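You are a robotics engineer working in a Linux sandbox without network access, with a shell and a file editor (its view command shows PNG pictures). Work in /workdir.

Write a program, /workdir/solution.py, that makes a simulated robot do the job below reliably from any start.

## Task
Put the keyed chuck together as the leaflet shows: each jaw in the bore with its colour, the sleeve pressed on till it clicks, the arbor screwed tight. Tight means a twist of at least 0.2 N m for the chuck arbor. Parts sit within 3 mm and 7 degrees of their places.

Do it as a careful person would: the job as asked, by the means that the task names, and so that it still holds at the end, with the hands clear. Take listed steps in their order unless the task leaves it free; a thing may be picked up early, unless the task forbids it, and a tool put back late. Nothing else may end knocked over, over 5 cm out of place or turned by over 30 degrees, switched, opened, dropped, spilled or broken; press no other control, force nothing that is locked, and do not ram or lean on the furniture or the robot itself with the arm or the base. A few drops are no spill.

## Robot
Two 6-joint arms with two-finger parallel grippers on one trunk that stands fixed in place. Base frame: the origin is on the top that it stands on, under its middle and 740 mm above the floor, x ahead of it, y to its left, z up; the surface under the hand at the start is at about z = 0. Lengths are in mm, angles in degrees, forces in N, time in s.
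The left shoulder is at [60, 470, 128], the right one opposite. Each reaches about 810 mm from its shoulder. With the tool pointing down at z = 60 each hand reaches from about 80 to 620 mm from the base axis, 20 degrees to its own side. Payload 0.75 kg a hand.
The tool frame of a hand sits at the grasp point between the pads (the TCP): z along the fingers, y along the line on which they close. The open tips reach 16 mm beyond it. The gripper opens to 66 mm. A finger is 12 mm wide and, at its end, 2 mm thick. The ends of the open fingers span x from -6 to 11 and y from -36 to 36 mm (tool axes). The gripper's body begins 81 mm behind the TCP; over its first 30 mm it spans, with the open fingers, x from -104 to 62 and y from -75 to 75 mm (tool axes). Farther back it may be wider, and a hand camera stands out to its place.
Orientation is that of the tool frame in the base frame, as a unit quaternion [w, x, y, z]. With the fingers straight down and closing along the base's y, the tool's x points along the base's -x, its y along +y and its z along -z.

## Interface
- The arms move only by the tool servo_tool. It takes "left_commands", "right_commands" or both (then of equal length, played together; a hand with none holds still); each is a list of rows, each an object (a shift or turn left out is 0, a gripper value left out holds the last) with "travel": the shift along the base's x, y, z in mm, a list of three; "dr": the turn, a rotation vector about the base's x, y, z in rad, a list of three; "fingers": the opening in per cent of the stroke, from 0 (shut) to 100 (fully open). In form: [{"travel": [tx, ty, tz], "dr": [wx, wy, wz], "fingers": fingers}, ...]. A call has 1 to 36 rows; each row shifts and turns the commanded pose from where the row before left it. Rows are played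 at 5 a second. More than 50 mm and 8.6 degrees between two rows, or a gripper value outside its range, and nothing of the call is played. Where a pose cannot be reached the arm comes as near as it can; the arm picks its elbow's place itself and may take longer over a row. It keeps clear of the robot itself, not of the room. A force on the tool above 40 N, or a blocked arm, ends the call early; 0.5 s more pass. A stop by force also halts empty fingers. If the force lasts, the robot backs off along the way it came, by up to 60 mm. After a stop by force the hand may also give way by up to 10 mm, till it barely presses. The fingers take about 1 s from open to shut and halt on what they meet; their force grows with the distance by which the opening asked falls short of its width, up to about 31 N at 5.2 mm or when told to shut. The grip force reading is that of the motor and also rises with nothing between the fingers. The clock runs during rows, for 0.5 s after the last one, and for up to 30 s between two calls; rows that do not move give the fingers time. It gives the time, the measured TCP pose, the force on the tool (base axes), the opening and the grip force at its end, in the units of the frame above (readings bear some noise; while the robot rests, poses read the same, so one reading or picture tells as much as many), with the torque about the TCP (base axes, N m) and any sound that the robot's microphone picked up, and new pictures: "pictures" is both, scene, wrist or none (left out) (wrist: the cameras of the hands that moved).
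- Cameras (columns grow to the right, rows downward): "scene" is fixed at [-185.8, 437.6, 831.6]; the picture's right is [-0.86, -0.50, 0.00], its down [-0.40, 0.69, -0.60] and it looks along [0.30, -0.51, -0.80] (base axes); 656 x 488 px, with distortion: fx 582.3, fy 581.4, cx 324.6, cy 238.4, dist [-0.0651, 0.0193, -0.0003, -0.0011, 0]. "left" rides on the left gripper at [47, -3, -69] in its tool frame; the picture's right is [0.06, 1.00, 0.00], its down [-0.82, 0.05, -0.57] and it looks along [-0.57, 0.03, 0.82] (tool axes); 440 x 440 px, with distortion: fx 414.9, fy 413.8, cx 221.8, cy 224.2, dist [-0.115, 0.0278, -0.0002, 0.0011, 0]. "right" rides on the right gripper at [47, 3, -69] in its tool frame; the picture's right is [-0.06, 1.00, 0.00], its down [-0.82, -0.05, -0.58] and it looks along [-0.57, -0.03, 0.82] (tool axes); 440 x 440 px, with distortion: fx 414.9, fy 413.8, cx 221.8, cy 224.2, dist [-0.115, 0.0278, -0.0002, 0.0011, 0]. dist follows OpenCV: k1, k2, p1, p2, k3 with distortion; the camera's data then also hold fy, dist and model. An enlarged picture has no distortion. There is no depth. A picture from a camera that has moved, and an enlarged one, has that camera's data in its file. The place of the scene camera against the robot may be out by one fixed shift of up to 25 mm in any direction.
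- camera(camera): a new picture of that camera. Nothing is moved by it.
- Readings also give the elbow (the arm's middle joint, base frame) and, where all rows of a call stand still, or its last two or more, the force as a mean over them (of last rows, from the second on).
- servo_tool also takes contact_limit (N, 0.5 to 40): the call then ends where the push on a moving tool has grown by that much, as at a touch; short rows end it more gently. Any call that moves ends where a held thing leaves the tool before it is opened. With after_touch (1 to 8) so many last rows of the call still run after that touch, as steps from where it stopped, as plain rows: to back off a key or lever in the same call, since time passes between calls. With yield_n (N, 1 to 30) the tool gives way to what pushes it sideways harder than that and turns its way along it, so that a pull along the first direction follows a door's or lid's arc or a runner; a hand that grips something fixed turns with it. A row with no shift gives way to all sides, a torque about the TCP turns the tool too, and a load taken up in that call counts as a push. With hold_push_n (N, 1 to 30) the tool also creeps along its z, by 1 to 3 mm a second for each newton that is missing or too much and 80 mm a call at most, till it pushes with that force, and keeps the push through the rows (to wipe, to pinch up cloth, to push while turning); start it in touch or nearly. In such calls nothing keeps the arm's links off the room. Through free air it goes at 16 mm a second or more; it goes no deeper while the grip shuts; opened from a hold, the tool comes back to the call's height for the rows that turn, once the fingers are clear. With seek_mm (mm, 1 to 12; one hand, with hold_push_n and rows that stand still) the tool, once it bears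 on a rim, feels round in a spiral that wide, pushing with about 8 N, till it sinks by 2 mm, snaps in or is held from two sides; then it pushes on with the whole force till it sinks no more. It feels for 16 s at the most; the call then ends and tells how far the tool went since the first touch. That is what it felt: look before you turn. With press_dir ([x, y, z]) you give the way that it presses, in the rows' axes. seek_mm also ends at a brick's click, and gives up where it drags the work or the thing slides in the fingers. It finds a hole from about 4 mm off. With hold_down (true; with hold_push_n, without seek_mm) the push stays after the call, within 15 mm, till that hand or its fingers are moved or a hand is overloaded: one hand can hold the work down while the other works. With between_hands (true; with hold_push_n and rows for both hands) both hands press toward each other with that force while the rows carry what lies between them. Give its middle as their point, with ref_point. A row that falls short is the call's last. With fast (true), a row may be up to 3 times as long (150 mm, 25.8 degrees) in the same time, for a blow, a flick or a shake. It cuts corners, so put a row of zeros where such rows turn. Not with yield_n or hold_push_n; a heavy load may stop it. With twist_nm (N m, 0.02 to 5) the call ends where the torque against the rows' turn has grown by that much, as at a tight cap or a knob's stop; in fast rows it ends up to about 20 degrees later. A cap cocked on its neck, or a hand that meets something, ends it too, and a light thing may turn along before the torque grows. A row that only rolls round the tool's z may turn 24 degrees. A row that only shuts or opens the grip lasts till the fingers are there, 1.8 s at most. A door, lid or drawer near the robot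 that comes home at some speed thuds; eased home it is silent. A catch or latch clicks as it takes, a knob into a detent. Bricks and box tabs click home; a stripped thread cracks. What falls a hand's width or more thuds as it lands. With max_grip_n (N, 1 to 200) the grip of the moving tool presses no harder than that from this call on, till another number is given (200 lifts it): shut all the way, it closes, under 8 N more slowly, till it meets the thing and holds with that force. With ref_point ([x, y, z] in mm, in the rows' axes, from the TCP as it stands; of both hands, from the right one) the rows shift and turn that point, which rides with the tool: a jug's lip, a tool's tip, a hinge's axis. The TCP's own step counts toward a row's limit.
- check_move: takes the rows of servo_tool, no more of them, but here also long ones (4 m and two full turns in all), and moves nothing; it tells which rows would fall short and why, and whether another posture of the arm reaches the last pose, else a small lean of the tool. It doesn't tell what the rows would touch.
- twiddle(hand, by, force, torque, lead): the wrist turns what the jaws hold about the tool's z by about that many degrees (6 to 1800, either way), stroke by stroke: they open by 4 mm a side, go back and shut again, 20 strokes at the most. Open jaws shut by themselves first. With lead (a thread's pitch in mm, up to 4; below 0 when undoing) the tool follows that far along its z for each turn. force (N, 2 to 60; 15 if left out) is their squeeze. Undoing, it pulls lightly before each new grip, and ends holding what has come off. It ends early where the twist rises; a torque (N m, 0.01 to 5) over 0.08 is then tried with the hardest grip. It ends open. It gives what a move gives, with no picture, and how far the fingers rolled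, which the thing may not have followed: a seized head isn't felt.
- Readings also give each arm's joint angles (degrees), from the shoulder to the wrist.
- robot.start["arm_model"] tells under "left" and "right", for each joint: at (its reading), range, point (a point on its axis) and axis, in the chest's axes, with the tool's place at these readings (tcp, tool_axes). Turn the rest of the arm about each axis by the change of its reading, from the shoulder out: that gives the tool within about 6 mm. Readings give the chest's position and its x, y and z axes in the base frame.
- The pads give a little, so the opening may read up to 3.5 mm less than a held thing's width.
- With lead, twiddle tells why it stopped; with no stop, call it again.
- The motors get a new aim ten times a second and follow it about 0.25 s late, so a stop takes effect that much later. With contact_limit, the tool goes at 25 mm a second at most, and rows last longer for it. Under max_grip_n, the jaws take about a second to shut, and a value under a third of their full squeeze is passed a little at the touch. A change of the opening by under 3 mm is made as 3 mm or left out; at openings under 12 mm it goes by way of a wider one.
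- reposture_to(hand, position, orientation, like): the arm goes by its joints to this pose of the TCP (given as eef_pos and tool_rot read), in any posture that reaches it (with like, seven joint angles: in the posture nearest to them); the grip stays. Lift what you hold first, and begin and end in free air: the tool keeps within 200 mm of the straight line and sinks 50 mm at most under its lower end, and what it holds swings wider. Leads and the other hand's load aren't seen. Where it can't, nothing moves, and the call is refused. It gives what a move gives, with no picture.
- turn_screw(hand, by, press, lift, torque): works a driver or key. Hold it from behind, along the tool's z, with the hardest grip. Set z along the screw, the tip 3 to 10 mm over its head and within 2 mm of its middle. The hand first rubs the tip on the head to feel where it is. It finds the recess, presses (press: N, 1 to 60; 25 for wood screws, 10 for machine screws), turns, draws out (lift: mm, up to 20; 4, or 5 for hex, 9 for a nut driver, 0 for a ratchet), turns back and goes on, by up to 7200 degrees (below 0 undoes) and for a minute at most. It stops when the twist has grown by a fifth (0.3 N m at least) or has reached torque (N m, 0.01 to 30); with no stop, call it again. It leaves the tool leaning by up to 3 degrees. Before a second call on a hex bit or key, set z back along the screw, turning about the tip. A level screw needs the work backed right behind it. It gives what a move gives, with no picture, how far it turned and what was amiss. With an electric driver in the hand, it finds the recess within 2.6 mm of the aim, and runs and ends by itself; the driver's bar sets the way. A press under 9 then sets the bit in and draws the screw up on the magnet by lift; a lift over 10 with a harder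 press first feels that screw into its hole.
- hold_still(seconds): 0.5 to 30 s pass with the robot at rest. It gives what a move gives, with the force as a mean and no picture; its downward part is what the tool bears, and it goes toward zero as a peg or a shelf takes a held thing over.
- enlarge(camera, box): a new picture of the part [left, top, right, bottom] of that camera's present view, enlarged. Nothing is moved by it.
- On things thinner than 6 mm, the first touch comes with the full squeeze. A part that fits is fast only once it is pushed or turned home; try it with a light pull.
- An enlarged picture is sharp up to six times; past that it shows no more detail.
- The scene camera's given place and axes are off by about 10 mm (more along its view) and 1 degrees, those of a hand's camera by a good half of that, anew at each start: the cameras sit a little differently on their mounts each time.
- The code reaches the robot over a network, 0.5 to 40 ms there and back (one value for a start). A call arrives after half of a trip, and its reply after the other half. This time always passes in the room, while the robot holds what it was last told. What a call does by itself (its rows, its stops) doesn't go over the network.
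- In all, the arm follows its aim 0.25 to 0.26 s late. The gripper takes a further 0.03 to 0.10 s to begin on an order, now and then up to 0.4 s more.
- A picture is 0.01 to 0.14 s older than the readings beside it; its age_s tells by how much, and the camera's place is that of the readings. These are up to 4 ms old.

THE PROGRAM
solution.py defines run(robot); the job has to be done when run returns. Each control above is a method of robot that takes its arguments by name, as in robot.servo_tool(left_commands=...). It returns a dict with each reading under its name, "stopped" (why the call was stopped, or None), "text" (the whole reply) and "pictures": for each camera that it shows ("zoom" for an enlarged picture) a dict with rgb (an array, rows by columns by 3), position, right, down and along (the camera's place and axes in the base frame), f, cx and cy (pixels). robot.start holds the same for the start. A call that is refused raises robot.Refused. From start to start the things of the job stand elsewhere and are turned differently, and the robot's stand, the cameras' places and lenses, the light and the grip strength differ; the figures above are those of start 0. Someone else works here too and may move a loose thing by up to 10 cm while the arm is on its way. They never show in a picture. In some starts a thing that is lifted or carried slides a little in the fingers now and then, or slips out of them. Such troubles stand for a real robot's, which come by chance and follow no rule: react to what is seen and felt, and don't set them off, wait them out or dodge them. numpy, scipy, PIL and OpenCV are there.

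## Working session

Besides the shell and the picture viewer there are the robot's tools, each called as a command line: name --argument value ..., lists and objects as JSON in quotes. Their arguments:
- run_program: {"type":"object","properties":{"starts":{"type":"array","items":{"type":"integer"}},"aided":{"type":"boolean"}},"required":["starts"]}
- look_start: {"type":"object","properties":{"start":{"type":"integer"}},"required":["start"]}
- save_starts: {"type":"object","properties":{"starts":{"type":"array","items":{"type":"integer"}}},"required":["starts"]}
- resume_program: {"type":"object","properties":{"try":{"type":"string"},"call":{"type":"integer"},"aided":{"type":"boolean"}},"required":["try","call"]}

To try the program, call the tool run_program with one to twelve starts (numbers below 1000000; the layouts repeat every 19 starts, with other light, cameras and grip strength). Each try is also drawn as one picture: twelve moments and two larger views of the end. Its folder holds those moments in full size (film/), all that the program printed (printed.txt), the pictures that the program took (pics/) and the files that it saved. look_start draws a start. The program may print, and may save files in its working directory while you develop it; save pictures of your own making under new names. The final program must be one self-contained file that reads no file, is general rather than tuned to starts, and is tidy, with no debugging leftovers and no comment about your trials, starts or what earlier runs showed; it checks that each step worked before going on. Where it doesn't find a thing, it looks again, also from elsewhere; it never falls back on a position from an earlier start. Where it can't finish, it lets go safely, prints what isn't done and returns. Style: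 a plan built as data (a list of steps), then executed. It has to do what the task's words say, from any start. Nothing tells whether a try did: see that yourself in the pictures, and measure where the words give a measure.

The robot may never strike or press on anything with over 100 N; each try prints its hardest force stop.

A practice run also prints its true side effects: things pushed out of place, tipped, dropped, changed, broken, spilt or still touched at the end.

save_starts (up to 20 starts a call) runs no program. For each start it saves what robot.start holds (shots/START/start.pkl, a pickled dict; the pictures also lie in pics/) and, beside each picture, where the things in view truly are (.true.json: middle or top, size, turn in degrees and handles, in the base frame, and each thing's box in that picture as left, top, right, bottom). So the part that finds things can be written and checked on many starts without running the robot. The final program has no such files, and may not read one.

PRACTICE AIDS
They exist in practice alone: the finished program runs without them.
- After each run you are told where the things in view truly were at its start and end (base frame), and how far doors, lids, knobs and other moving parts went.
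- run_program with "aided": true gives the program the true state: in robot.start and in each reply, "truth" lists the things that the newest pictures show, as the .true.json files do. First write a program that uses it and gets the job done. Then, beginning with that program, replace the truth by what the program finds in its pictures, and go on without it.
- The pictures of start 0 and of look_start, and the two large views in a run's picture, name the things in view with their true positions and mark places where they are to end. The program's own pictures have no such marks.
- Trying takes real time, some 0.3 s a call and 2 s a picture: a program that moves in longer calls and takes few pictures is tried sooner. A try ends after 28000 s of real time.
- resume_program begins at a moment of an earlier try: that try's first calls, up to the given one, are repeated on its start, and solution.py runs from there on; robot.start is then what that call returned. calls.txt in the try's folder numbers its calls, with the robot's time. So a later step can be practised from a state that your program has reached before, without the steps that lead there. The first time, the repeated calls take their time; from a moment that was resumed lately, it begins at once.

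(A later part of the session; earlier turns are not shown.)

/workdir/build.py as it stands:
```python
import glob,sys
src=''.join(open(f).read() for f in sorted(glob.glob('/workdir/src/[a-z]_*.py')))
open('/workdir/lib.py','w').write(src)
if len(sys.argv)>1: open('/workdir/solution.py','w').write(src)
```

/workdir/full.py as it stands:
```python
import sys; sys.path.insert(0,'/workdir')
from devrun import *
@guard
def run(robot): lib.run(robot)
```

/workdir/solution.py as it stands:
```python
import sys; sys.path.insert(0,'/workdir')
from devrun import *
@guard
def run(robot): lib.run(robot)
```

```bash
cd /workdir && cat src/f_hand.py src/e_find.py; python build.py; cp full.py solution.py
```

```text
# ---------------------------------------------------------------- one arm with its gripper and camera

STROKE = 66
DOWN = frame(np.diag([-1., 1, -1]))


class Trouble(Exception):
    """Something did not go as planned; the step is taken up again from what is seen."""


def read_pose(reply, name):
    w, x, y, z = reply[name + '_tool_rot']
    return frame(Rotation.from_quat([x, y, z, w]).as_matrix(), reply[name + '_eef_pos'])


def camera_pose(picture):
    axes = np.array([picture['right'], picture['down'], picture['along']]).T
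    return frame(Rotation.from_matrix(axes).as_matrix(), picture['position'])


class Hand:
    """Works in true poses of the grip, whose frame is tied to the fingertips as the camera sees them.

    A moving joint trails its command by the friction band; `slack` is how far it trails now.
    """
    SPRINGS, BAND = np.radians([260, 260, 300, 55, 55, 30]), np.array([.15, .64, .3, .2, .22, .15])
    SAG = np.array([0, .1, .09, .3, .1, 0])

    def __init__(self, robot, name):
        self.robot, self.name, self.side = robot, name, SIDES[name]
        mount = inv(read_pose(robot.start, name)) @ camera_pose(robot.start['pictures'][name])
        self.model, self.eye = ArmModel(self.side, mount), mount
        self.slack, self.held, self.hold, self.heard, self.balks = np.zeros(6), None, None, '', []
        self.read(robot.start)

    def read(self, reply):
        self.q = joints_for(self.side, read_pose(reply, self.name))
        self.width, self.reply = reply[self.name + '_width'], reply

    @property
    def pose(self):
        return self.pose_at(self.q)

    def pose_at(self, q):
        return self.model.camera(q) @ inv(self.eye)

    def joints(self, pose):
        return self.model.readings(pose @ self.eye, exact=pose.ndim == 2)

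    def reachable(self, pose):
        """The pose, leant about the fingertips as little as it takes to keep the joints within their ranges."""
        tips = apply(pose, 12 * Z)
        poses = np.array([turn(axis, lean, tips) @ pose for lean in range(9) for axis in (Y, self.side * -X, -Y, self.side * X)])
        return poses[(joint_margin(self.joints(poses)) > -.6).argmax()]

    def misgivings(self, q):
        """A cost for joint angles near those at which something went wrong."""
        return sum(3 * ramp(np.abs(q - balk).max(-1), 22, 6) for balk in self.balks)

    def slopes(self, point):
        """Turn (rad) and shift of a point of the grip, per degree of each joint."""
        _, frames, axes = chain(self.side, self.q)
        return twists(shift(apply(self.pose, point)), axes, frames[:, :3, 3])

    def order(self, q):
        """The tool pose to be commanded for the arm to sag to these joint angles."""
        return chain(self.side, q - self.SAG * weight_torques(self.side, q))[0]

    def send(self, commands, fingers=None, **options):
        """Plays joint commands as rows; tells whether all of them were played."""
        rows, last = [], self.order(self.q + self.slack)
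        for command in commands:
            pose = self.order(command)
            distance, degrees = gap(pose, last)
            count = 1 + int(max(distance / 49, degrees / 8.4))
            rows += count * [{'travel': ((pose - last)[:3, 3] / count).tolist(), 'dr': (rotvec(pose @ inv(last)) / count).tolist()}]
            last = pose
        if fingers is not None:
            rows[:1] = [{**(rows[0] if rows else {}), 'fingers': float(np.clip(100 * fingers / STROKE, 0, 100))}]
        aim = commands[-1] if len(commands) else self.q + self.slack
        for first in range(0, len(rows), 36):
            self.read(self.robot.servo_tool(**{self.name + '_commands': rows[first:first + 36]}, pictures='none', **options))
            self.heard += self.reply['text'].lower()
            if self.reply['stopped'] or 'out of reach' in self.reply['text']:
                self.slack = np.zeros(6)
                return False
        self.slack = aim - self.q
        return True

    def play(self, path, pace=35, touching=False, push=None, **options):
        """Follows joint waypoints at `pace` mm a row, allowing for friction. Unless `touching`, the way is to be free.

        `push` is a (force, point of the grip) that builds up on the way.
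        """
        steps, start = [self.q], self.q
        if joint_margin(np.array(path)).min() < min(-1.6, joint_margin(self.q) - .5):
            raise Trouble('a pose is out of reach')
        for goal in path:
            distance, degrees = gap(chain(self.side, steps[-1])[0], chain(self.side, goal)[0])
            count = 1 + int(max(distance, degrees * 5, np.abs(goal - steps[-1]).max() * 5) / pace)
            steps += list(np.linspace(steps[-1], goal, count + 1)[1:])
        if pace > 10 and len(steps) > 2:
            steps[-1:] = [goal + share * (steps[-2] - goal) for share in (.4, .12, 0)]
        lead, turned, commands = np.zeros(6), self.q, []
        load = np.zeros(6) if push is None else np.degrees(self.slopes(push[1])[3:].T @ push[0]) / 1000 / self.SPRINGS
        for i, q in enumerate(steps[1:], 1):
            moving = np.abs(q - turned) > .04
            lead, turned = np.where(moving, np.sign(q - turned) * self.BAND, lead), np.where(moving, q, turned)
            commands.append(q + lead + load * i / (len(steps) - 1))
        whole = self.send(commands + commands[-1:] * 2 + [goal + load], **options)
        if not touching:
            if not whole:
                self.balks.append(goal)
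                raise Trouble('the %s arm was stopped: %s' % (self.name, self.reply['stopped'] or 'out of reach'))
            self.slack = np.clip(self.slack, -self.BAND, self.BAND) / 2 * (np.abs(self.q - start).max() < 3)
        return whole

    def straight(self, *poses, step=8):
        """Joint waypoints along straight lines from here through the poses."""
        path, last = [], self.pose
        for pose in poses:
            count = 1 + int(max(gap(pose, last)) / step)
            path += [self.joints(blend(last, pose, k / count)) for k in range(1, count + 1)]
            last = pose
        return path

    def miss(self, pose, point):
        return apply(pose, point) - apply(self.pose, point)

    def settle(self, pose, point=(0, 0, 10), within=.6, tries=9, weights=(1, 1, .5)):
        """Nudges the joints till a point of the grip is where the pose puts it; returns how far off it stays.

        A joint that moves at all slips by a little more or less than asked, so as few are moved as will do.
        """
        scale = np.r_[np.degrees([.45] * 3), weights]
        for left in range(tries, -1, -1):
            error = scale * np.r_[rotvec(pose @ inv(self.pose)), self.miss(pose, point)]
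            if not left or norm(error[3:]) < within * (1 if left > 3 else 1.5) and norm(error[:3]) < .75:
                return norm(error[3:])
            options, slopes = [], scale[:, None] * self.slopes(point)
            for moved in itertools.islice(itertools.product((0, 1), repeat=6), 1, None):
                some = slopes * moved
                step = np.linalg.solve(some.T @ some + .03 * np.eye(6), some.T @ error)
                options.append((np.sum((error - some @ step) ** 2) + np.sum((.16 * some) ** 2), step.tolist()))
            self.play([self.q + min(options)[1]], pace=9)

    def relax(self):
        """Takes off whatever push is left."""
        self.send([self.q])

    def take(self, part, grasp, hold):
        self.held, self.grasp, self.hold, self.first_hold, self.clarity = part, grasp, hold, hold, 0

    def lost_hold(self):
        return self.width < max(self.grasp.width - 5, .8)

    def spread(self, width):
        self.send([], fingers=width, max_grip_n=200)

    def squeeze(self, force):
        self.send([], fingers=0, max_grip_n=force)

    def look(self):
        reply = self.robot.camera(camera=self.name)
        picture, self.heard = reply['pictures'][self.name], self.heard + reply['text'].lower()
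        view = View(picture, None)
        view.hand, view.picture, view.width = self, picture, self.width
        view.q = joints_for(self.side, camera_pose(picture) @ inv(self.model.mount))
        view.load = self.held and (self.held.shape, self.hold)
        return self.place_view(view)

    def place_view(self, view):
        """Sets a view's pose and covers by what is now known of the arm."""
        view.grip = self.pose_at(view.q)
        view.pose, view.covers = view.grip @ self.eye, [(fingers_shape(view.width), view.grip)]
        return view


# ---------------------------------------------------------------- finding things in pictures


def quality(match):
    return match.share * (.55 + .45 * match.paint)


def find_fingers(pictures, mount, width):
    """The camera's pose in the frame of the grip, from pictures that all show the same empty fingers."""
    view = View({**pictures[0], 'rgb': np.max([picture['rgb'] for picture in pictures], 0)}, mount)
    fingers = fingers_shape(width)
    pose = view.slide(fingers, np.eye(4), 110, scales=np.arange(.7, 1.35, .012))
    match = fit([view], fingers, shift(pose[:3, 3]), (.7, 8), reaches=(8, 6, 4, 3, 2, 2), slop=(.001, .001))
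    return inv(match.pose) @ mount, match.share


def find_body(view, covers=lambda pose: ()):
    """The chuck body, from any two of the coloured marks on its stand and collar."""
    marks = [(colour, apply(turn(Z, azimuth), radius * X), view.at_height(blob, z) - z * Z)
             for colour, azimuth in BORES.items() for radius, z in ((DOT_RADIUS, STAND_TOP), (22.4, COLLAR))
             for blob in view.blobs(colour, 15, 2500)]
    guesses = []
    for (one, a, seen_a), (other, b, seen_b) in itertools.combinations(marks, 2):
        if one != other and abs(norm(seen_a - seen_b) / norm(a - b) - 1) < .17:
            middle = (seen_a + seen_b) / 2
            middle += (middle + 30 * Z - view.pose[:3, 3]) * (norm(a - b) / norm(seen_a - seen_b) - 1)
            pose = shift(middle) @ turn(Z, heading(seen_b - seen_a) - heading(b - a)) @ shift(-(a + b) / 2)
            guesses.append(fit([view], BODY, pose, (5, 12), covers(pose), (8, 5)))
    guesses = [fit([view], BODY, guess.pose, (5, 12), covers(guess.pose), (10, 7, 5, 3, 2, 2))
               for guess in sorted(guesses, key=quality)[-3:]]
    return max(guesses, key=quality, default=None)


def distinct(view, edges, pose):
    """The edges' pixels and normals, with weights that count edges only once where they crowd or run along a finger."""
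    uv, normal = view.normals(edges, pose)
    crowd = np.exp(-np.sum((uv[:, None] - np.r_[uv, view.finger_edges]) ** 2, axis=2) / 12)
    return uv, normal, 1 / crowd.sum(1)


def evidence(view, shape, hold):
    """How much of a picture speaks for a part being held in this way, less how much speaks against it."""
    pose = view.grip @ hold
    edges, paint = view.outline(shape, pose), view.painted(shape, pose)
    return distinct(view, edges, pose)[2] @ (view.agreement(edges, pose) - .3) + (paint - .6).sum() / 4 if len(edges) else 0


def fit_hold(view, shape, hold, guess=None, spread=((1.5, 4, 1.5), (1.5, 1, 1))):
    match = fit([view], shape, view.grip @ hold, spread, reaches=(6, 4, 3, 2), axes=view.grip[:3, :3], slop=(.01, .05),
                guess=None if guess is None else view.grip @ guess)
    return inv(view.grip) @ match.pose


def find_hold(view, shape, hold, site):
    """The likeliest pose of a held part that may have slid, or pivoted about its site, between the flat pads."""
    slides, guesses = lattice(np.arange(-14, 14.1, .7), [0], np.arange(-4, 4.)), []
    for pitch, depth in lattice(range(-36, 37, 4), (-4, 4, 12, 20)):
        trial = shift(0, 0, depth) @ turn(Y, pitch, apply(hold, site)) @ hold
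        edges = view.outline(shape, view.grip @ trial)
        if len(edges):
            _, normal, weights = distinct(view, edges, view.grip @ trial)
            uv = view.project(apply(view.grip, apply(trial, edges[:, :3]) + slides[:, None]))
            u, v = np.int32(np.clip(uv + .5, 0, view.size - 1)).T
            score = weights @ (view.facing[direction_bins(normal)[:, None], v, u] - .12)
            guesses.append((score.max(), shift(slides[score.argmax()]) @ trial))
    guesses.sort(key=lambda guess: -guess[0])
    holds = [fit_hold(view, shape, guess, spread=((.3, 6, .3), (3, .5, 3))) for _, guess in guesses[:12]]
    return fit_hold(view, shape, max([hold, *holds], key=functools.partial(evidence, view, shape)))


def find_flat(views, shape, box, covers, yaws=range(0, 360, 3)):
    """A large thing that stands flat on the table."""
    poses = sum(Chart(views, box, 2 + shape.reach / 200).peaks(shape, [[turn(Z, yaw) for yaw in yaws[k::4]] for k in range(4)], 3, 3), [])
    return max((fit(views, shape, pose, ((1, 1, 3), 5), covers, slop=(.7, 3)) for pose in poses), key=quality)


def resting(shape, up, floor=0):
    """The pose in which the shape's own direction `up` points up and its lowest point is on the floor."""
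    pose = align(unit(np.array(up, float)), Z)
    return shift(0, 0, floor - apply(pose, shape.points)[:, 2].min()) @ pose


def leaning(tilt, azimuth=0):
    return apply(turn(Z, azimuth) @ turn(Y, tilt), Z)


def ways_to_lie(shape, ways, step):
    """All poses to be searched: each (up, floor) at each turn about the vertical."""
    return [[turn(Z, yaw) @ pose for yaw in range(0, 1 if shape.round and abs(pose[2, 2]) > .999 else 360, step)]
            for pose in (resting(shape, up, floor) for up, floor in ways)]


def find_part(chart, shape, groups, covers, merit, places, each, allowed=True):
    """Matches for a part at different places, the best first."""
    matches = []
    for guesses in chart.peaks(shape, groups, places, each, allowed):
        middle = apply(guesses[0], shape.middle)
        around = middle + lattice(*[(-14, 14)] * 2, [0])
        views = sorted(chart.views, key=lambda view: norm(view.pose[:3, 3] - middle) - 50 * view.shows(around, []).sum())[:4]
        rough = sorted((fit(views, shape, pose, (12, 5), covers, (5, 3)) for pose in guesses), key=merit, reverse=True)
        matches.append(max((fit(views, shape, match.pose, (12, 5), covers, (4, 3, 2, 2)) for match in rough[:1 + each // 3]), key=merit))
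    return sorted(matches, key=merit, reverse=True)


def rests(kind, floors):
    """The ways in which a kind of part comes to rest, as (up, floor)."""
    level, propped = {
        'jaw': ((0, 78, 90, 102), [(leaning(tilt), 0) for tilt in (64, 116)]),
        'half': ((0, 90, 180, 270), [(leaning(tilt, azimuth), 0) for tilt in (20, 38, 160) for azimuth in range(0, 360, 60)]),
        'sleeve': ((0, 90, 180), [(leaning(16), 0)]),
        'ring': ((0, 18), [(Z, 17)]),
        'arbor': ((0, 30, 60, 79, 90, 104), []),
    }[kind]
    return [(leaning(tilt), floor) for tilt in level for floor in floors] + propped


FLOORS = (0, 9, 20)
```

run_program --starts '[1,2,3,4,5,6]' --aided true

```text
start 1: the program ran to its end; ended at 1809 s after 869 calls; force stops 1, the hardest at 40 N; side effects: none; picture: runs/046_start1/film.png
truly, at the start (base frame, mm): chuck body on its stand middle [128.0, 9.0, 50.0], turned 64.0 degrees; red chuck jaw middle [205.0, 335.0, 36.0], turned -81.0 degrees; yellow chuck jaw middle [214.0, 281.0, 36.0], turned -81.0 degrees; blue chuck jaw middle [222.0, 226.0, 36.0], turned -81.0 degrees; split nut half middle [80.0, 243.0, 12.0], turned -108.0 degrees; split nut half middle [172.0, 225.0, 14.0], turned -96.0 degrees; back ring middle [89.0, -253.0, 20.0], turned -78.0 degrees; knurled sleeve middle [157.0, -119.0, 28.0], turned -142.0 degrees; chuck arbor middle [126.0, -314.0, 13.0], turned -12.0 degrees; chuck leaflet middle [412.0, 15.0, 133.0], turned -88.0 degrees; sleeve board middle [119.0, -198.0, 13.0], turned -78.0 degrees; jaw board middle [169.0, 274.0, 16.0], turned -81.0 degrees
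truly, at the end (base frame, mm): chuck body on its stand middle [128.0, 9.0, 50.0], turned 64.0 degrees; back ring middle [128.0, 9.0, 99.0], turned -110.0 degrees; knurled sleeve middle [128.0, 9.0, 76.0], turned 108.0 degrees; chuck arbor middle [128.0, 9.0, 120.0], turned -12.0 degrees; jaw board middle [169.0, 274.0, 16.0], turned -81.0 degrees; sleeve board middle [118.0, -198.0, 13.0], turned -78.0 degrees
click of the sleeve: the sleeve does not go home
arbor: the right arm was stopped: stopped in row 7 (right hand): the held thing left the tool; the commanded pose is now the measured one
the chuck is assembled

start 2: the program ran to its end; ended at 1229 s after 536 calls; force stops 0; side effects: none; picture: runs/046_start2/film.png
truly, at the start (base frame, mm): chuck body on its stand middle [194.0, 22.0, 50.0], turned 153.0 degrees; red chuck jaw middle [186.0, 313.0, 36.0], turned -74.0 degrees; yellow chuck jaw middle [202.0, 260.0, 36.0], turned -74.0 degrees; blue chuck jaw middle [217.0, 207.0, 36.0], turned -74.0 degrees; split nut half middle [60.0, 306.0, 14.0], turned 83.0 degrees; split nut half middle [138.0, 164.0, 14.0], turned 107.0 degrees; back ring middle [137.0, -263.0, 20.0], turned -81.0 degrees; knurled sleeve middle [179.0, -155.0, 28.0], turned 9.0 degrees; chuck arbor middle [2.0, -210.0, 13.0], turned 121.0 degrees; chuck leaflet middle [406.0, -45.0, 133.0], turned -86.0 degrees; sleeve board middle [170.0, -209.0, 13.0], turned -81.0 degrees; jaw board middle [159.0, 248.0, 16.0], turned -74.0 degrees
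truly, at the end (base frame, mm): chuck body on its stand middle [194.0, 22.0, 50.0], turned 153.0 degrees; red chuck jaw middle [188.0, 11.0, 56.0], turned 63.0 degrees; yellow chuck jaw middle [206.0, 23.0, 56.0], turned 108.0 degrees; blue chuck jaw middle [187.0, 33.0, 56.0], turned 131.0 degrees; split nut half middle [184.0, 29.0, 67.0], turned 146.0 degrees; split nut half middle [204.0, 16.0, 67.0], turned -34.0 degrees; back ring middle [193.0, 22.0, 99.0], turned -78.0 degrees; knurled sleeve middle [194.0, 22.0, 76.0], turned 128.0 degrees; chuck arbor middle [194.0, 22.0, 120.0], turned 177.0 degrees; jaw board middle [158.0, 248.0, 16.0], turned -74.0 degrees; sleeve board middle [170.0, -209.0, 13.0], turned -81.0 degrees
the chuck is assembled

start 3: the program ran to its end; ended at 1218 s after 538 calls; force stops 0; side effects: none; picture: runs/046_start3/film.png
truly, at the start (base frame, mm): chuck body on its stand middle [129.0, 21.0, 50.0], turned 116.0 degrees; red chuck jaw middle [169.0, 286.0, 36.0], turned -106.0 degrees; yellow chuck jaw middle [154.0, 233.0, 36.0], turned -106.0 degrees; blue chuck jaw middle [139.0, 180.0, 36.0], turned -106.0 degrees; split nut half middle [38.0, 264.0, 14.0], turned -25.0 degrees; split nut half middle [99.0, 194.0, 14.0], turned -30.0 degrees; back ring middle [77.0, -243.0, 20.0], turned -102.0 degrees; knurled sleeve middle [69.0, -167.0, 28.0], turned 163.0 degrees; chuck arbor middle [74.0, -325.0, 12.0], turned -131.0 degrees; chuck leaflet middle [367.0, 51.0, 133.0], turned -95.0 degrees; sleeve board middle [126.0, -204.0, 13.0], turned -102.0 degrees; jaw board middle [111.0, 246.0, 16.0], turned -106.0 degrees
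truly, at the end (base frame, mm): chuck body on its stand middle [129.0, 22.0, 50.0], turned 116.0 degrees; back ring middle [129.0, 22.0, 98.0], turned -107.0 degrees; knurled sleeve middle [129.0, 22.0, 76.0], turned 133.0 degrees; chuck arbor middle [129.0, 22.0, 120.0], turned 41.0 degrees; jaw board middle [111.0, 247.0, 16.0], turned -106.0 degrees; sleeve board middle [126.0, -204.0, 13.0], turned -102.0 degrees; chuck leaflet middle [367.0, 51.0, 133.0], turned -95.0 degrees
the chuck is assembled

start 4: the program ran to its end; ended at 1017 s after 454 calls; force stops 0; side effects: none; picture: runs/046_start4/film.png
truly, at the start (base frame, mm): chuck body on its stand middle [160.0, 9.0, 50.0], turned 68.0 degrees; red chuck jaw middle [212.0, 291.0, 36.0], turned -85.0 degrees; yellow chuck jaw middle [217.0, 236.0, 36.0], turned -85.0 degrees; blue chuck jaw middle [222.0, 182.0, 36.0], turned -85.0 degrees; split nut half middle [164.0, 212.0, 14.0], turned -177.0 degrees; split nut half middle [106.0, 147.0, 14.0], turned -112.0 degrees; back ring middle [37.0, -238.0, 20.0], turned -97.0 degrees; knurled sleeve middle [133.0, -141.0, 28.0], turned -87.0 degrees; chuck arbor middle [55.0, -311.0, 14.0], turned -103.0 degrees; chuck leaflet middle [415.0, 40.0, 133.0], turned -94.0 degrees; jaw board middle [172.0, 232.0, 16.0], turned -85.0 degrees; sleeve board middle [83.0, -195.0, 13.0], turned -97.0 degrees
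truly, at the end (base frame, mm): chuck body on its stand middle [238.0, -11.0, 50.0], turned 67.0 degrees; red chuck jaw middle [226.0, -6.0, 56.0], turned -22.0 degrees; yellow chuck jaw middle [239.0, -24.0, 56.0], turned -23.0 degrees; blue chuck jaw middle [248.0, -4.0, 56.0], turned -86.0 degrees; split nut half middle [243.0, -1.0, 67.0], turned 66.0 degrees; split nut half middle [233.0, -23.0, 67.0], turned -113.0 degrees; back ring middle [238.0, -11.0, 99.0], turned -135.0 degrees; knurled sleeve middle [238.0, -11.0, 76.0], turned -31.0 degrees; chuck arbor middle [238.0, -11.0, 120.0], turned -125.0 degrees; jaw board middle [172.0, 233.0, 16.0], turned -85.0 degrees; sleeve board middle [83.0, -195.0, 13.0], turned -97.0 degrees; chuck leaflet middle [415.0, 40.0, 133.0], turned -94.0 degrees
the chuck is assembled

start 5: the program ran to its end; ended at 1233 s after 547 calls; force stops 0; side effects: none; picture: runs/046_start5/film.png
truly, at the start (base frame, mm): chuck body on its stand middle [179.0, 36.0, 50.0], turned -169.0 degrees; red chuck jaw middle [163.0, 293.0, 36.0], turned -80.0 degrees; yellow chuck jaw middle [173.0, 238.0, 36.0], turned -80.0 degrees; blue chuck jaw middle [183.0, 184.0, 36.0], turned -80.0 degrees; split nut half middle [100.0, 214.0, 14.0], turned -124.0 degrees; split nut half middle [173.0, 138.0, 13.0], turned 66.0 degrees; back ring middle [106.0, -245.0, 20.0], turned -70.0 degrees; knurled sleeve middle [139.0, -112.0, 28.0], turned -44.0 degrees; chuck arbor middle [210.0, -178.0, 39.0], turned 103.0 degrees; chuck leaflet middle [405.0, -8.0, 133.0], turned -79.0 degrees; sleeve board middle [127.0, -186.0, 13.0], turned -70.0 degrees; jaw board middle [129.0, 230.0, 16.0], turned -80.0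 degrees
truly, at the end (base frame, mm): chuck body on its stand middle [179.0, 37.0, 50.0], turned -169.0 degrees; back ring middle [179.0, 37.0, 98.0], turned -102.0 degrees; knurled sleeve middle [179.0, 37.0, 76.0], turned -76.0 degrees; chuck arbor middle [179.0, 37.0, 120.0], turned -149.0 degrees; jaw board middle [129.0, 231.0, 16.0], turned -79.0 degrees; sleeve board middle [126.0, -187.0, 13.0], turned -70.0 degrees
sleeve: the right arm was stopped: stopped in row 6 (right hand): the held thing left the tool; the commanded pose is now the measured one
back ring: the right arm was stopped: stopped in row 12 (right hand): the arm was blocked (upper arm on something outside); the commanded pose is now the measured one
the chuck is assembled

start 6: the program ran to its end; ended at 1389 s after 620 calls; force stops 0; side effects: none; picture: runs/046_start6/film.png
truly, at the start (base frame, mm): chuck body on its stand middle [132.0, 1.0, 50.0], turned -102.0 degrees; red chuck jaw middle [191.0, 301.0, 36.0], turned -81.0 degrees; yellow chuck jaw middle [199.0, 247.0, 36.0], turned -81.0 degrees; blue chuck jaw middle [208.0, 192.0, 36.0], turned -81.0 degrees; split nut half middle [136.0, 134.0, 12.0], turned 169.0 degrees; split nut half middle [140.0, 333.0, 14.0], turned -74.0 degrees; knurled sleeve middle [44.0, -151.0, 26.0], turned -137.0 degrees; chuck arbor middle [44.0, -303.0, 14.0], turned -123.0 degrees; chuck leaflet middle [409.0, -48.0, 133.0], turned -84.0 degrees; sleeve board middle [136.0, -218.0, 13.0], turned -104.0 degrees; jaw board middle [155.0, 240.0, 16.0], turned -81.0 degrees
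truly, at the end (base frame, mm): chuck body on its stand middle [191.0, -39.0, 50.0], turned -101.0 degrees; red chuck jaw middle [203.0, -41.0, 56.0], turned -97.0 degrees; yellow chuck jaw middle [187.0, -27.0, 56.0], turned 117.0 degrees; split nut half middle [188.0, -51.0, 67.0], turned -100.0 degrees; split nut half middle [193.0, -26.0, 67.0], turned 80.0 degrees; back ring middle [191.0, -39.0, 98.0], turned -78.0 degrees; knurled sleeve middle [191.0, -39.0, 76.0], turned -164.0 degrees; chuck arbor middle [191.0, -39.0, 120.0], turned -152.0 degrees; jaw board middle [155.0, 241.0, 16.0], turned -81.0 degrees; sleeve board middle [136.0, -218.0, 13.0], turned -104.0 degrees; chuck leaflet middle [409.0, -48.0, 133.0], turned -84.0 degrees
yellow jaw: the yellow jaw does not sit in its place
yellow jaw: the yellow jaw cannot be fitted as it is held
the chuck is assembled
```

```bash
cd /workdir && W=170 ./s 046_start1; W=170 ./s 046_start2 'ASTRAY\|nut\|TROUBLE\|orbit\|pressed'
```

```text
== runs/046_start1
1:[0 0s] STEP survey of the table real1
43:[45 95s] STEP search for the parts real67
57:[71 162s] STEP red jaw real243
63:[76 188s]    MOVE 8.6 left [212.1 340.7  65.1] lean53@49 y139 w 9 rest None from [207.9 335.9   9. ] t0@-35 x-81
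136:[99 233s]    slide_in True [ 0.4  1.  -2.3] 0.4deg
159:[107 245s]    ASTRAY red jaw 1.33 1.93 [-1.2  6.2 30.1] t14@82 x90 true [-0.8 13.  56. ] y151 t15
160:[107 245s] STEP yellow jaw real310
166:[111 253s]    MOVE 9.3 left [213.4 275.5  68.7] lean30@-112 y-22 w 9 rest None from [215.9 281.8   9. ] t0@35 x-82
239:[132 300s]    slide_in True [-0.4 -0.4  4.4] 0.4deg
262:[140 313s]    ASTRAY yellow jaw 0.91 2.98 [-3.6 -3.5 29.8] t16@-154 x-150 true [-10.3  -6.2  56. ] y-29 t16
263:[140 313s] STEP blue jaw real372
269:[144 322s]    MOVE 1.3 left [223.4 228.1  66.9] lean7@98 y-172 w 9 rest None from [223.6 226.8   9. ] t0@-63 x-82
342:[164 364s]    slide_in True [-0.3 -0.8 -0.9] 0.3deg
365:[172 377s]    ASTRAY blue jaw 0.78 0.28 [ 5.3 -3.4 29.1] t14@-30 x-30 true [11.1 -6.8 56. ] y156 t14
366:[172 377s] STEP first nut half real429
369:[172 377s]    nut yaw 0.00
374:[176 385s]    MOVE 16.8 left [172.5 214.6  28.4] lean7@-97 y-97 w 3.80 rest [193.8 119.2   0. ] t0@123 x60 from [175.4 238.7   9. ] t0@136 x-97
410:[190 434s]    slide_in True [ 0.6  0.5 -1.3] 0.3deg
415:[197 444s]    MOVE 5.8 left [196.  123.7  18.8] lean30@60 y150 w 49 rest None from [192.5 117.6  -0.2] t0@72 x60
488:[216 482s]    slide_in True [-0.9 -0.9  0.6] 0.4deg
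511:[224 496s]    ASTRAY first nut half 1.13 0.73 [ 0.8 -0.7 61.4] t0@-171 x1 true [189.3 145.7  12. ] y-172 t17 [13.4 -0.1 67. ] y0 t0
512:[224 496s] STEP second nut half real559
519:[228 506s]    MOVE 18.5 left [ 99.8 243.1  30.6] lean18@75 y132 w 3.80 rest [140.8 236.3   9. ] t0@-87 x-150 from [ 86.7 254.7   4.7] t18@115 x-109
555:[245 552s]    slide_in True [ 1.   1.5 -0.4] 0.4deg
560:[252 562s]    MOVE 6.8 left [142.4 236.5  27.1] lean38@38 y128 w 49 rest None from [139.5 234.2   8.8] t0@109 x-142
633:[269 596s]    slide_in True [-0.1 -0.   1.4] 0.5deg
656:[277 607s]    ASTRAY second nut half 1.09 1.55 [-0.6  1.1 61.6] t0@81 x-178 true [-13.    1.5  67. ] y178 t0 [13.9 -1.  67. ] y-1 t0
657:[277 607s] STEP closing of the nut real676
666:[281 618s]    ASTRAY first nut half 1.53 0.68 [ 1.  -0.8 61.1] t1@-179 x-0 true [-13.    1.5  67. ] y178 t0 [13.9 -1.  67. ] y-1 t0
667:[281 618s]    ASTRAY second nut half 1.44 2.45 [-0.8  0.7 61.9] t1@-93 x178 true [-13.    1.5  67. ] y178 t0 [13.9 -1.  67. ] y-1 t0
669:[281 618s]    orbit right [130.9   3.4  77.6] lean40@-58 y32 .. [130.9   3.4  77.6] lean40@-58 y32
680:[295 649s]    ASTRAY first nut half 0.82 0.49 [-0.2  0.6 61.6] t0@54 x-1 true [-12.5   0.6  67. ] y175 t0 [13.   0.8 67. ] y-2 t0
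681:[295 649s]    ASTRAY second nut half 0.54 3.85 [ 0.2 -0.4 62.1] t1@42 x175 true [-12.5   0.6  67. ] y175 t0 [13.   0.8 67. ] y-2 t0
682:[295 649s] STEP sleeve real713
688:[299 660s]    MOVE 1.7 right [ 160.4 -117.2   42.8] lean30@6 y96 w 55 rest None from [ 156.  -117.7    9. ] t0@-175 x-4
761:[324 704s]    slide_in True [-1.1  2.3  0.8] 0.5deg
784:[331 716s]    ASTRAY sleeve 4.13 3.68 [-0.5 -0.1 60.6] t4@-129 x1 true [-0.9 -0.4 80. ] y123 t7
785:[331 716s] STEP click of the sleeve real772
794:[351 745s]    pressed False
801:[356 754s]    ASTRAY sleeve 5.02 8.20 [ 0.7  0.2 61.4] t8@-115 x-0 true [-0.  -2.2 80. ] y126 t8
808:[372 777s]   !! stopped in row 4 (right hand): the force on the tool passed its limit at 40 N (the readings are from after the stop); the commanded pose is now the me
809:[374 780s]    pressed False
816:[379 787s]    ASTRAY sleeve 5.07 7.93 [ 0.6  0.2 61.5] t8@-116 x-0 true [-0.  -2.2 80. ] y125 t8
823:[396 812s]    pressed False
830:[401 820s]    ASTRAY sleeve 4.88 7.96 [ 0.1  0.3 61.2] t8@-112 x-0 true [-0.  -2.2 80. ] y125 t8
838:[418 849s]    slide_in True [-0.   1.8  0.9] 0.3deg
839:[430 868s]    slide_in True [0.6 1.1 1.2] 0.3deg
854:[431 868s] TROUBLE the sleeve does not go home
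874:[437 881s]    slide_in True [-0.5  0.4 -1.3] 0.2deg
876:[440 885s] STEP closing of the nut real884
885:[444 894s]    ASTRAY first nut half 2.27 12.64 [-0.5  0.6 62.1] t0@162 x-16 true [-11.6   1.   67. ] y179 t0 [12.1  0.3 67. ] y-1 t0
886:[444 894s]    ASTRAY second nut half 0.70 1.62 [ 0.7  0.3 62. ] t0@-32 x178 true [-11.6   1.   67. ] y179 t0 [12.1  0.3 67. ] y-1 t0
888:[444 894s]    orbit left [133.9   7.2  78.2] lean35@-25 y65 .. [134.3   8.3  78.2] lean35@-17 y73
900:[459 928s]    ASTRAY first nut half 2.87 9.37 [-1.3  0.4 61.3] t0@-114 x9 true [-11.6  -1.2  67. ] y-172 t0 [11.2  2.1 67. ] y8 t0
901:[459 928s]    ASTRAY second nut half 1.63 9.86 [ 0.1  0.6 61.7] t1@-16 x-170 true [-11.6  -1.2  67. ] y-172 t0 [11.2  2.1 67. ] y8 t0
903:[459 928s]    orbit left [134.3   8.2  78.2] lean35@-17 y73 .. [133.9   7.1  78.2] lean35@-27 y63
915:[474 963s]    ASTRAY first nut half 1.67 1.59 [-1.5 -0.3 61.8] t1@121 x-1 true [-12.5   0.6  67. ] y178 t0 [11.6 -1.  67. ] y-2 t0
916:[474 963s]    ASTRAY second nut half 0.32 2.33 [ 0.1 -0.2 62. ] t1@68 x178 true [-12.5   0.6  67. ] y178 t0 [11.6 -1.  67. ] y-2 t0
917:[474 963s] STEP sleeve real939
923:[478 975s]    MOVE 1.5 left [134.  228.2  42.7] lean30@-20 y70 w 55 rest None from [129.7 229.7   8.9] t0@157 x-20
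996:[506 1026s]    slide_in True [-0.9  0.9 -0.9] 0.3deg
1019:[513 1038s]    ASTRAY sleeve 4.23 3.34 [ 0.4 -0.3 60.9] t3@-138 x1 true [-0.9 -0.4 80. ] y45 t5
1020:[513 1038s] STEP click of the sleeve real988
1029:[532 1067s]    pressed False
1036:[537 1074s]    ASTRAY sleeve 1.91 0.24 [ 0.  -0.5 58.6] t0@-28 x0 true [ 0.  0. 78.] y44 t0
1043:[549 1093s]   !!  heard: snap
1044:[551 1095s]    pressed True
1051:[556 1103s]    ASTRAY sleeve 0.48 0.08 [-0.  -0.1 57.2] t0@-27 x0 true [ 0.  0. 76.] y44 t0
1052:[556 1103s] STEP back ring real1029
1058:[561 1114s]    MOVE 4.7 right [  91.5 -250.7   33.7] lean30@12 y102 w 32 rest None from [  86.2 -251.8   17. ] t0@14 x2
1131:[579 1146s]    slide_in True [-1.6  0.  -1.3] 0.2deg
1154:[587 1158s]    ASTRAY back ring 0.47 0.33 [ 0.3 -0.2 96. ] t0@-20 x-0 true [ 0.4 -0.9 99. ] y-171 t0
1155:[587 1158s] STEP arbor real1066
1161:[591 1167s]    MOVE 13.3 right [ 131.3 -314.9   23.8] lean6@-15 y-105 w 12 rest [ 171.4 -333.5   12.8] t90@-30 x150 from [  91.4 -304.5   13. ] t90@-15 x73
1197:[607 1209s]    slide_in True [ 0.7  0.3 -1.2] 0.5deg
1201:[614 1221s]    MOVE 3.3 right [ 195.  -346.6   18.6] lean46@-29 y-119 w 26 rest None from [ 170.8 -333.    13.3] t91@-29 x57
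1223:[625 1244s]   !! stopped in row 7 (right hand): the held thing left the tool; the commanded pose is now the measured one
1224:[625 1244s] TROUBLE the right arm was stopped: stopped in row 7 (right hand): the held thing left the tool; the commanded pose is now the measured one
1226:[627 1246s] STEP arbor real1123
1234:[656 1295s]    MOVE 3.4 right [ 173.4 -312.8   18.5] lean46@-40 y-130 w 26 rest None from [ 152.2 -294.9   13.2] t91@-40 x42
1305:[681 1347s]    slide_in True [-1.2 -0.1  0.3] 0.3deg
1328:[689 1360s]    ASTRAY arbor 7.35 0.28 [-0.  -0.  94.1] t0@-7 x0 true [  0.   0. 127.] y-55 t0
1329:[689 1360s] STEP tightening of the arbor real1205
1338:[693 1370s]    ASTRAY arbor 6.82 0.36 [ 0.2  0.4 93.6] t0@-35 x0 true [  0.   0. 127.] y-55 t0
1340:[693 1370s]    orbit left [129.9  14.8 124.5] lean35@63 y-27 .. [132.2   7.9 124.5] lean35@-27 y-117
1404:[820 1714s]   !! stopped in row 5 (left hand): the torque grew by the amount asked; the commanded pose is now the measured one
1410:[832 1739s]   !! stopped in row 4 (left hand): the torque grew by the amount asked; the commanded pose is now the measured one
1417:[843 1759s]   !! stopped in row 4 (left hand): the torque grew by the amount asked; the commanded pose is now the measured one
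1423:[853 1781s]   !! stopped in row 4 (left hand): the torque grew by the amount asked; the commanded pose is now the measured one
1427:[859 1788s]   !! stopped in row 5 (left hand): the torque grew by the amount asked; the commanded pose is now the measured one
1428:[862 1793s]    screwed True
1435:[867 1803s]    ASTRAY arbor 0.30 0.11 [-0.3  0.  86.6] t0@-14 x-0 true [  0.   0. 120.] y-76 t0
1436:[869 1809s] end real 1503.22 cpu 346.97
== runs/046_start2
158:[111 264s]    ASTRAY red jaw 0.90 2.12 [ 0.3  5.5 29.7] t16@92 x90 true [ 0.4 12.5 56. ] y-83 t16
261:[147 336s]    ASTRAY yellow jaw 1.37 0.98 [-5.  -3.1 30.3] t14@-152 x-150 true [-10.2  -6.3  56. ] y-45 t15
364:[179 404s]    ASTRAY blue jaw 1.43 2.97 [ 6.2 -1.  29.9] t15@-41 x-30 true [11.2 -6.6 56. ] y-22 t15
365:[179 404s] STEP first nut half real432
368:[179 404s]    nut yaw 0.00
369:[179 404s] fetch first nut half cpu111
370:[179 404s] locate first nut half cpu111
374:[183 412s] pick left first nut half   cpu116
393:[192 436s] lower left first nut half cpu118
462:[205 464s] seated first nut half cpu125
463:[205 464s] inspect first nut half cpu125
469:[210 474s]    ASTRAY first nut half 3.43 0.72 [-2.5 -2.3 61.4] t1@43 x-180 true [ 248.3 -192.2   14. ] y-70 t0 [-14.3  -2.8  67. ] y-179 t0
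470:[210 474s] STEP second nut half real502
473:[210 474s] fetch second nut half cpu129
474:[210 474s] locate second nut half cpu129
478:[214 484s] pick left second nut half   cpu143
515:[233 532s] locate second nut half cpu146
519:[238 539s] pick left second nut half   cpu151
538:[247 556s] lower left second nut half cpu153
607:[260 580s] seated second nut half cpu160
608:[260 580s] inspect second nut half cpu160
614:[265 588s]    ASTRAY second nut half 2.00 1.41 [ 1.4 -1.  61.3] t1@127 x-1 true [14.3 -1.7 67. ] y-1 t0 [-14.7  -1.9  67. ] y-178 t0
615:[265 588s] STEP closing of the nut real624
617:[265 588s] close_nut cpu163
618:[265 588s] inspect first nut half second nut half cpu163
624:[269 597s]    ASTRAY first nut half 3.39 1.56 [-2.6 -2.  61.6] t1@58 x-179 true [14.3 -1.7 67. ] y-1 t0 [-14.7  -1.9  67. ] y-178 t0
625:[269 597s]    ASTRAY second nut half 2.08 1.14 [ 1.4 -1.4 61.4] t1@135 x-1 true [14.3 -1.7 67. ] y-1 t0 [-14.7  -1.9  67. ] y-178 t0
626:[269 597s] grip_nut    cpu168
627:[269 597s]    orbit left [205.9  23.6  80.1] lean15@69 y159 .. [205.9  23.6  80.1] lean15@69 y159
632:[277 619s] inspect first nut half second nut half cpu170
638:[281 625s]    ASTRAY first nut half 3.96 12.94 [ 1.  -0.  59.5] t1@-43 x-167 true [12.1 -1.7 67. ] y-1 t0 [-11.6  -1.4  67. ] y-180 t0
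639:[281 625s]    ASTRAY second nut half 1.69 1.15 [-0.5 -1.5 61.4] t1@-152 x0 true [12.1 -1.7 67. ] y-1 t0 [-11.6  -1.4  67. ] y-180 t0
640:[281 625s] grip_nut    cpu175
641:[281 625s]    orbit left [206.   23.6  80.1] lean15@70 y160 .. [206.3  23.5  80.1] lean15@64 y154
647:[291 651s] inspect first nut half second nut half cpu176
653:[295 657s]    ASTRAY first nut half 2.08 5.42 [ 1.2 -0.3 61.2] t1@164 x-175 true [12.1 -1.7 67. ] y-7 t0 [-10.7   1.3  67. ] y173 t0
654:[295 657s]    ASTRAY second nut half 2.05 7.48 [-0.2 -0.4 61. ] t2@164 x-7 true [12.1 -1.7 67. ] y-7 t0 [-10.7   1.3  67. ] y173 t0
757:[325 729s]    ASTRAY sleeve 2.11 0.02 [ 0.1  0.1 58.9] t0@-11 x-0 true [ 0.9  0.5 78. ] y-26 t0
768:[342 756s]    pressed True
775:[347 764s]    ASTRAY sleeve 1.14 0.44 [-0.3 -0.2 57.9] t0@48 x0 true [ 0.  0. 76.] y-25 t0
878:[378 824s]    ASTRAY back ring 0.50 0.41 [ 0.5  0.2 96. ] t0@-171 x-0 true [ 0.9  0.5 99. ] y130 t0
1021:[431 949s]    ASTRAY arbor 6.84 0.34 [ 0.2 -0.  93.6] t0@-166 x-0 true [  0.   0. 127.] y80 t0
1031:[435 957s]    ASTRAY arbor 6.62 0.52 [ 0.   0.1 93.4] t1@-155 x-0 true [  0.   0. 127.] y80 t0
1033:[435 957s]    orbit right [205.4  22.1 125.8] lean10@59 y149 .. [204.5  19.2 125.8] lean10@-91 y-1
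1085:[534 1222s]    ASTRAY arbor 0.65 0.15 [ 0.4 -0.2 86.3] t0@-159 x0 true [  0.   0. 120.] y24 t0
```

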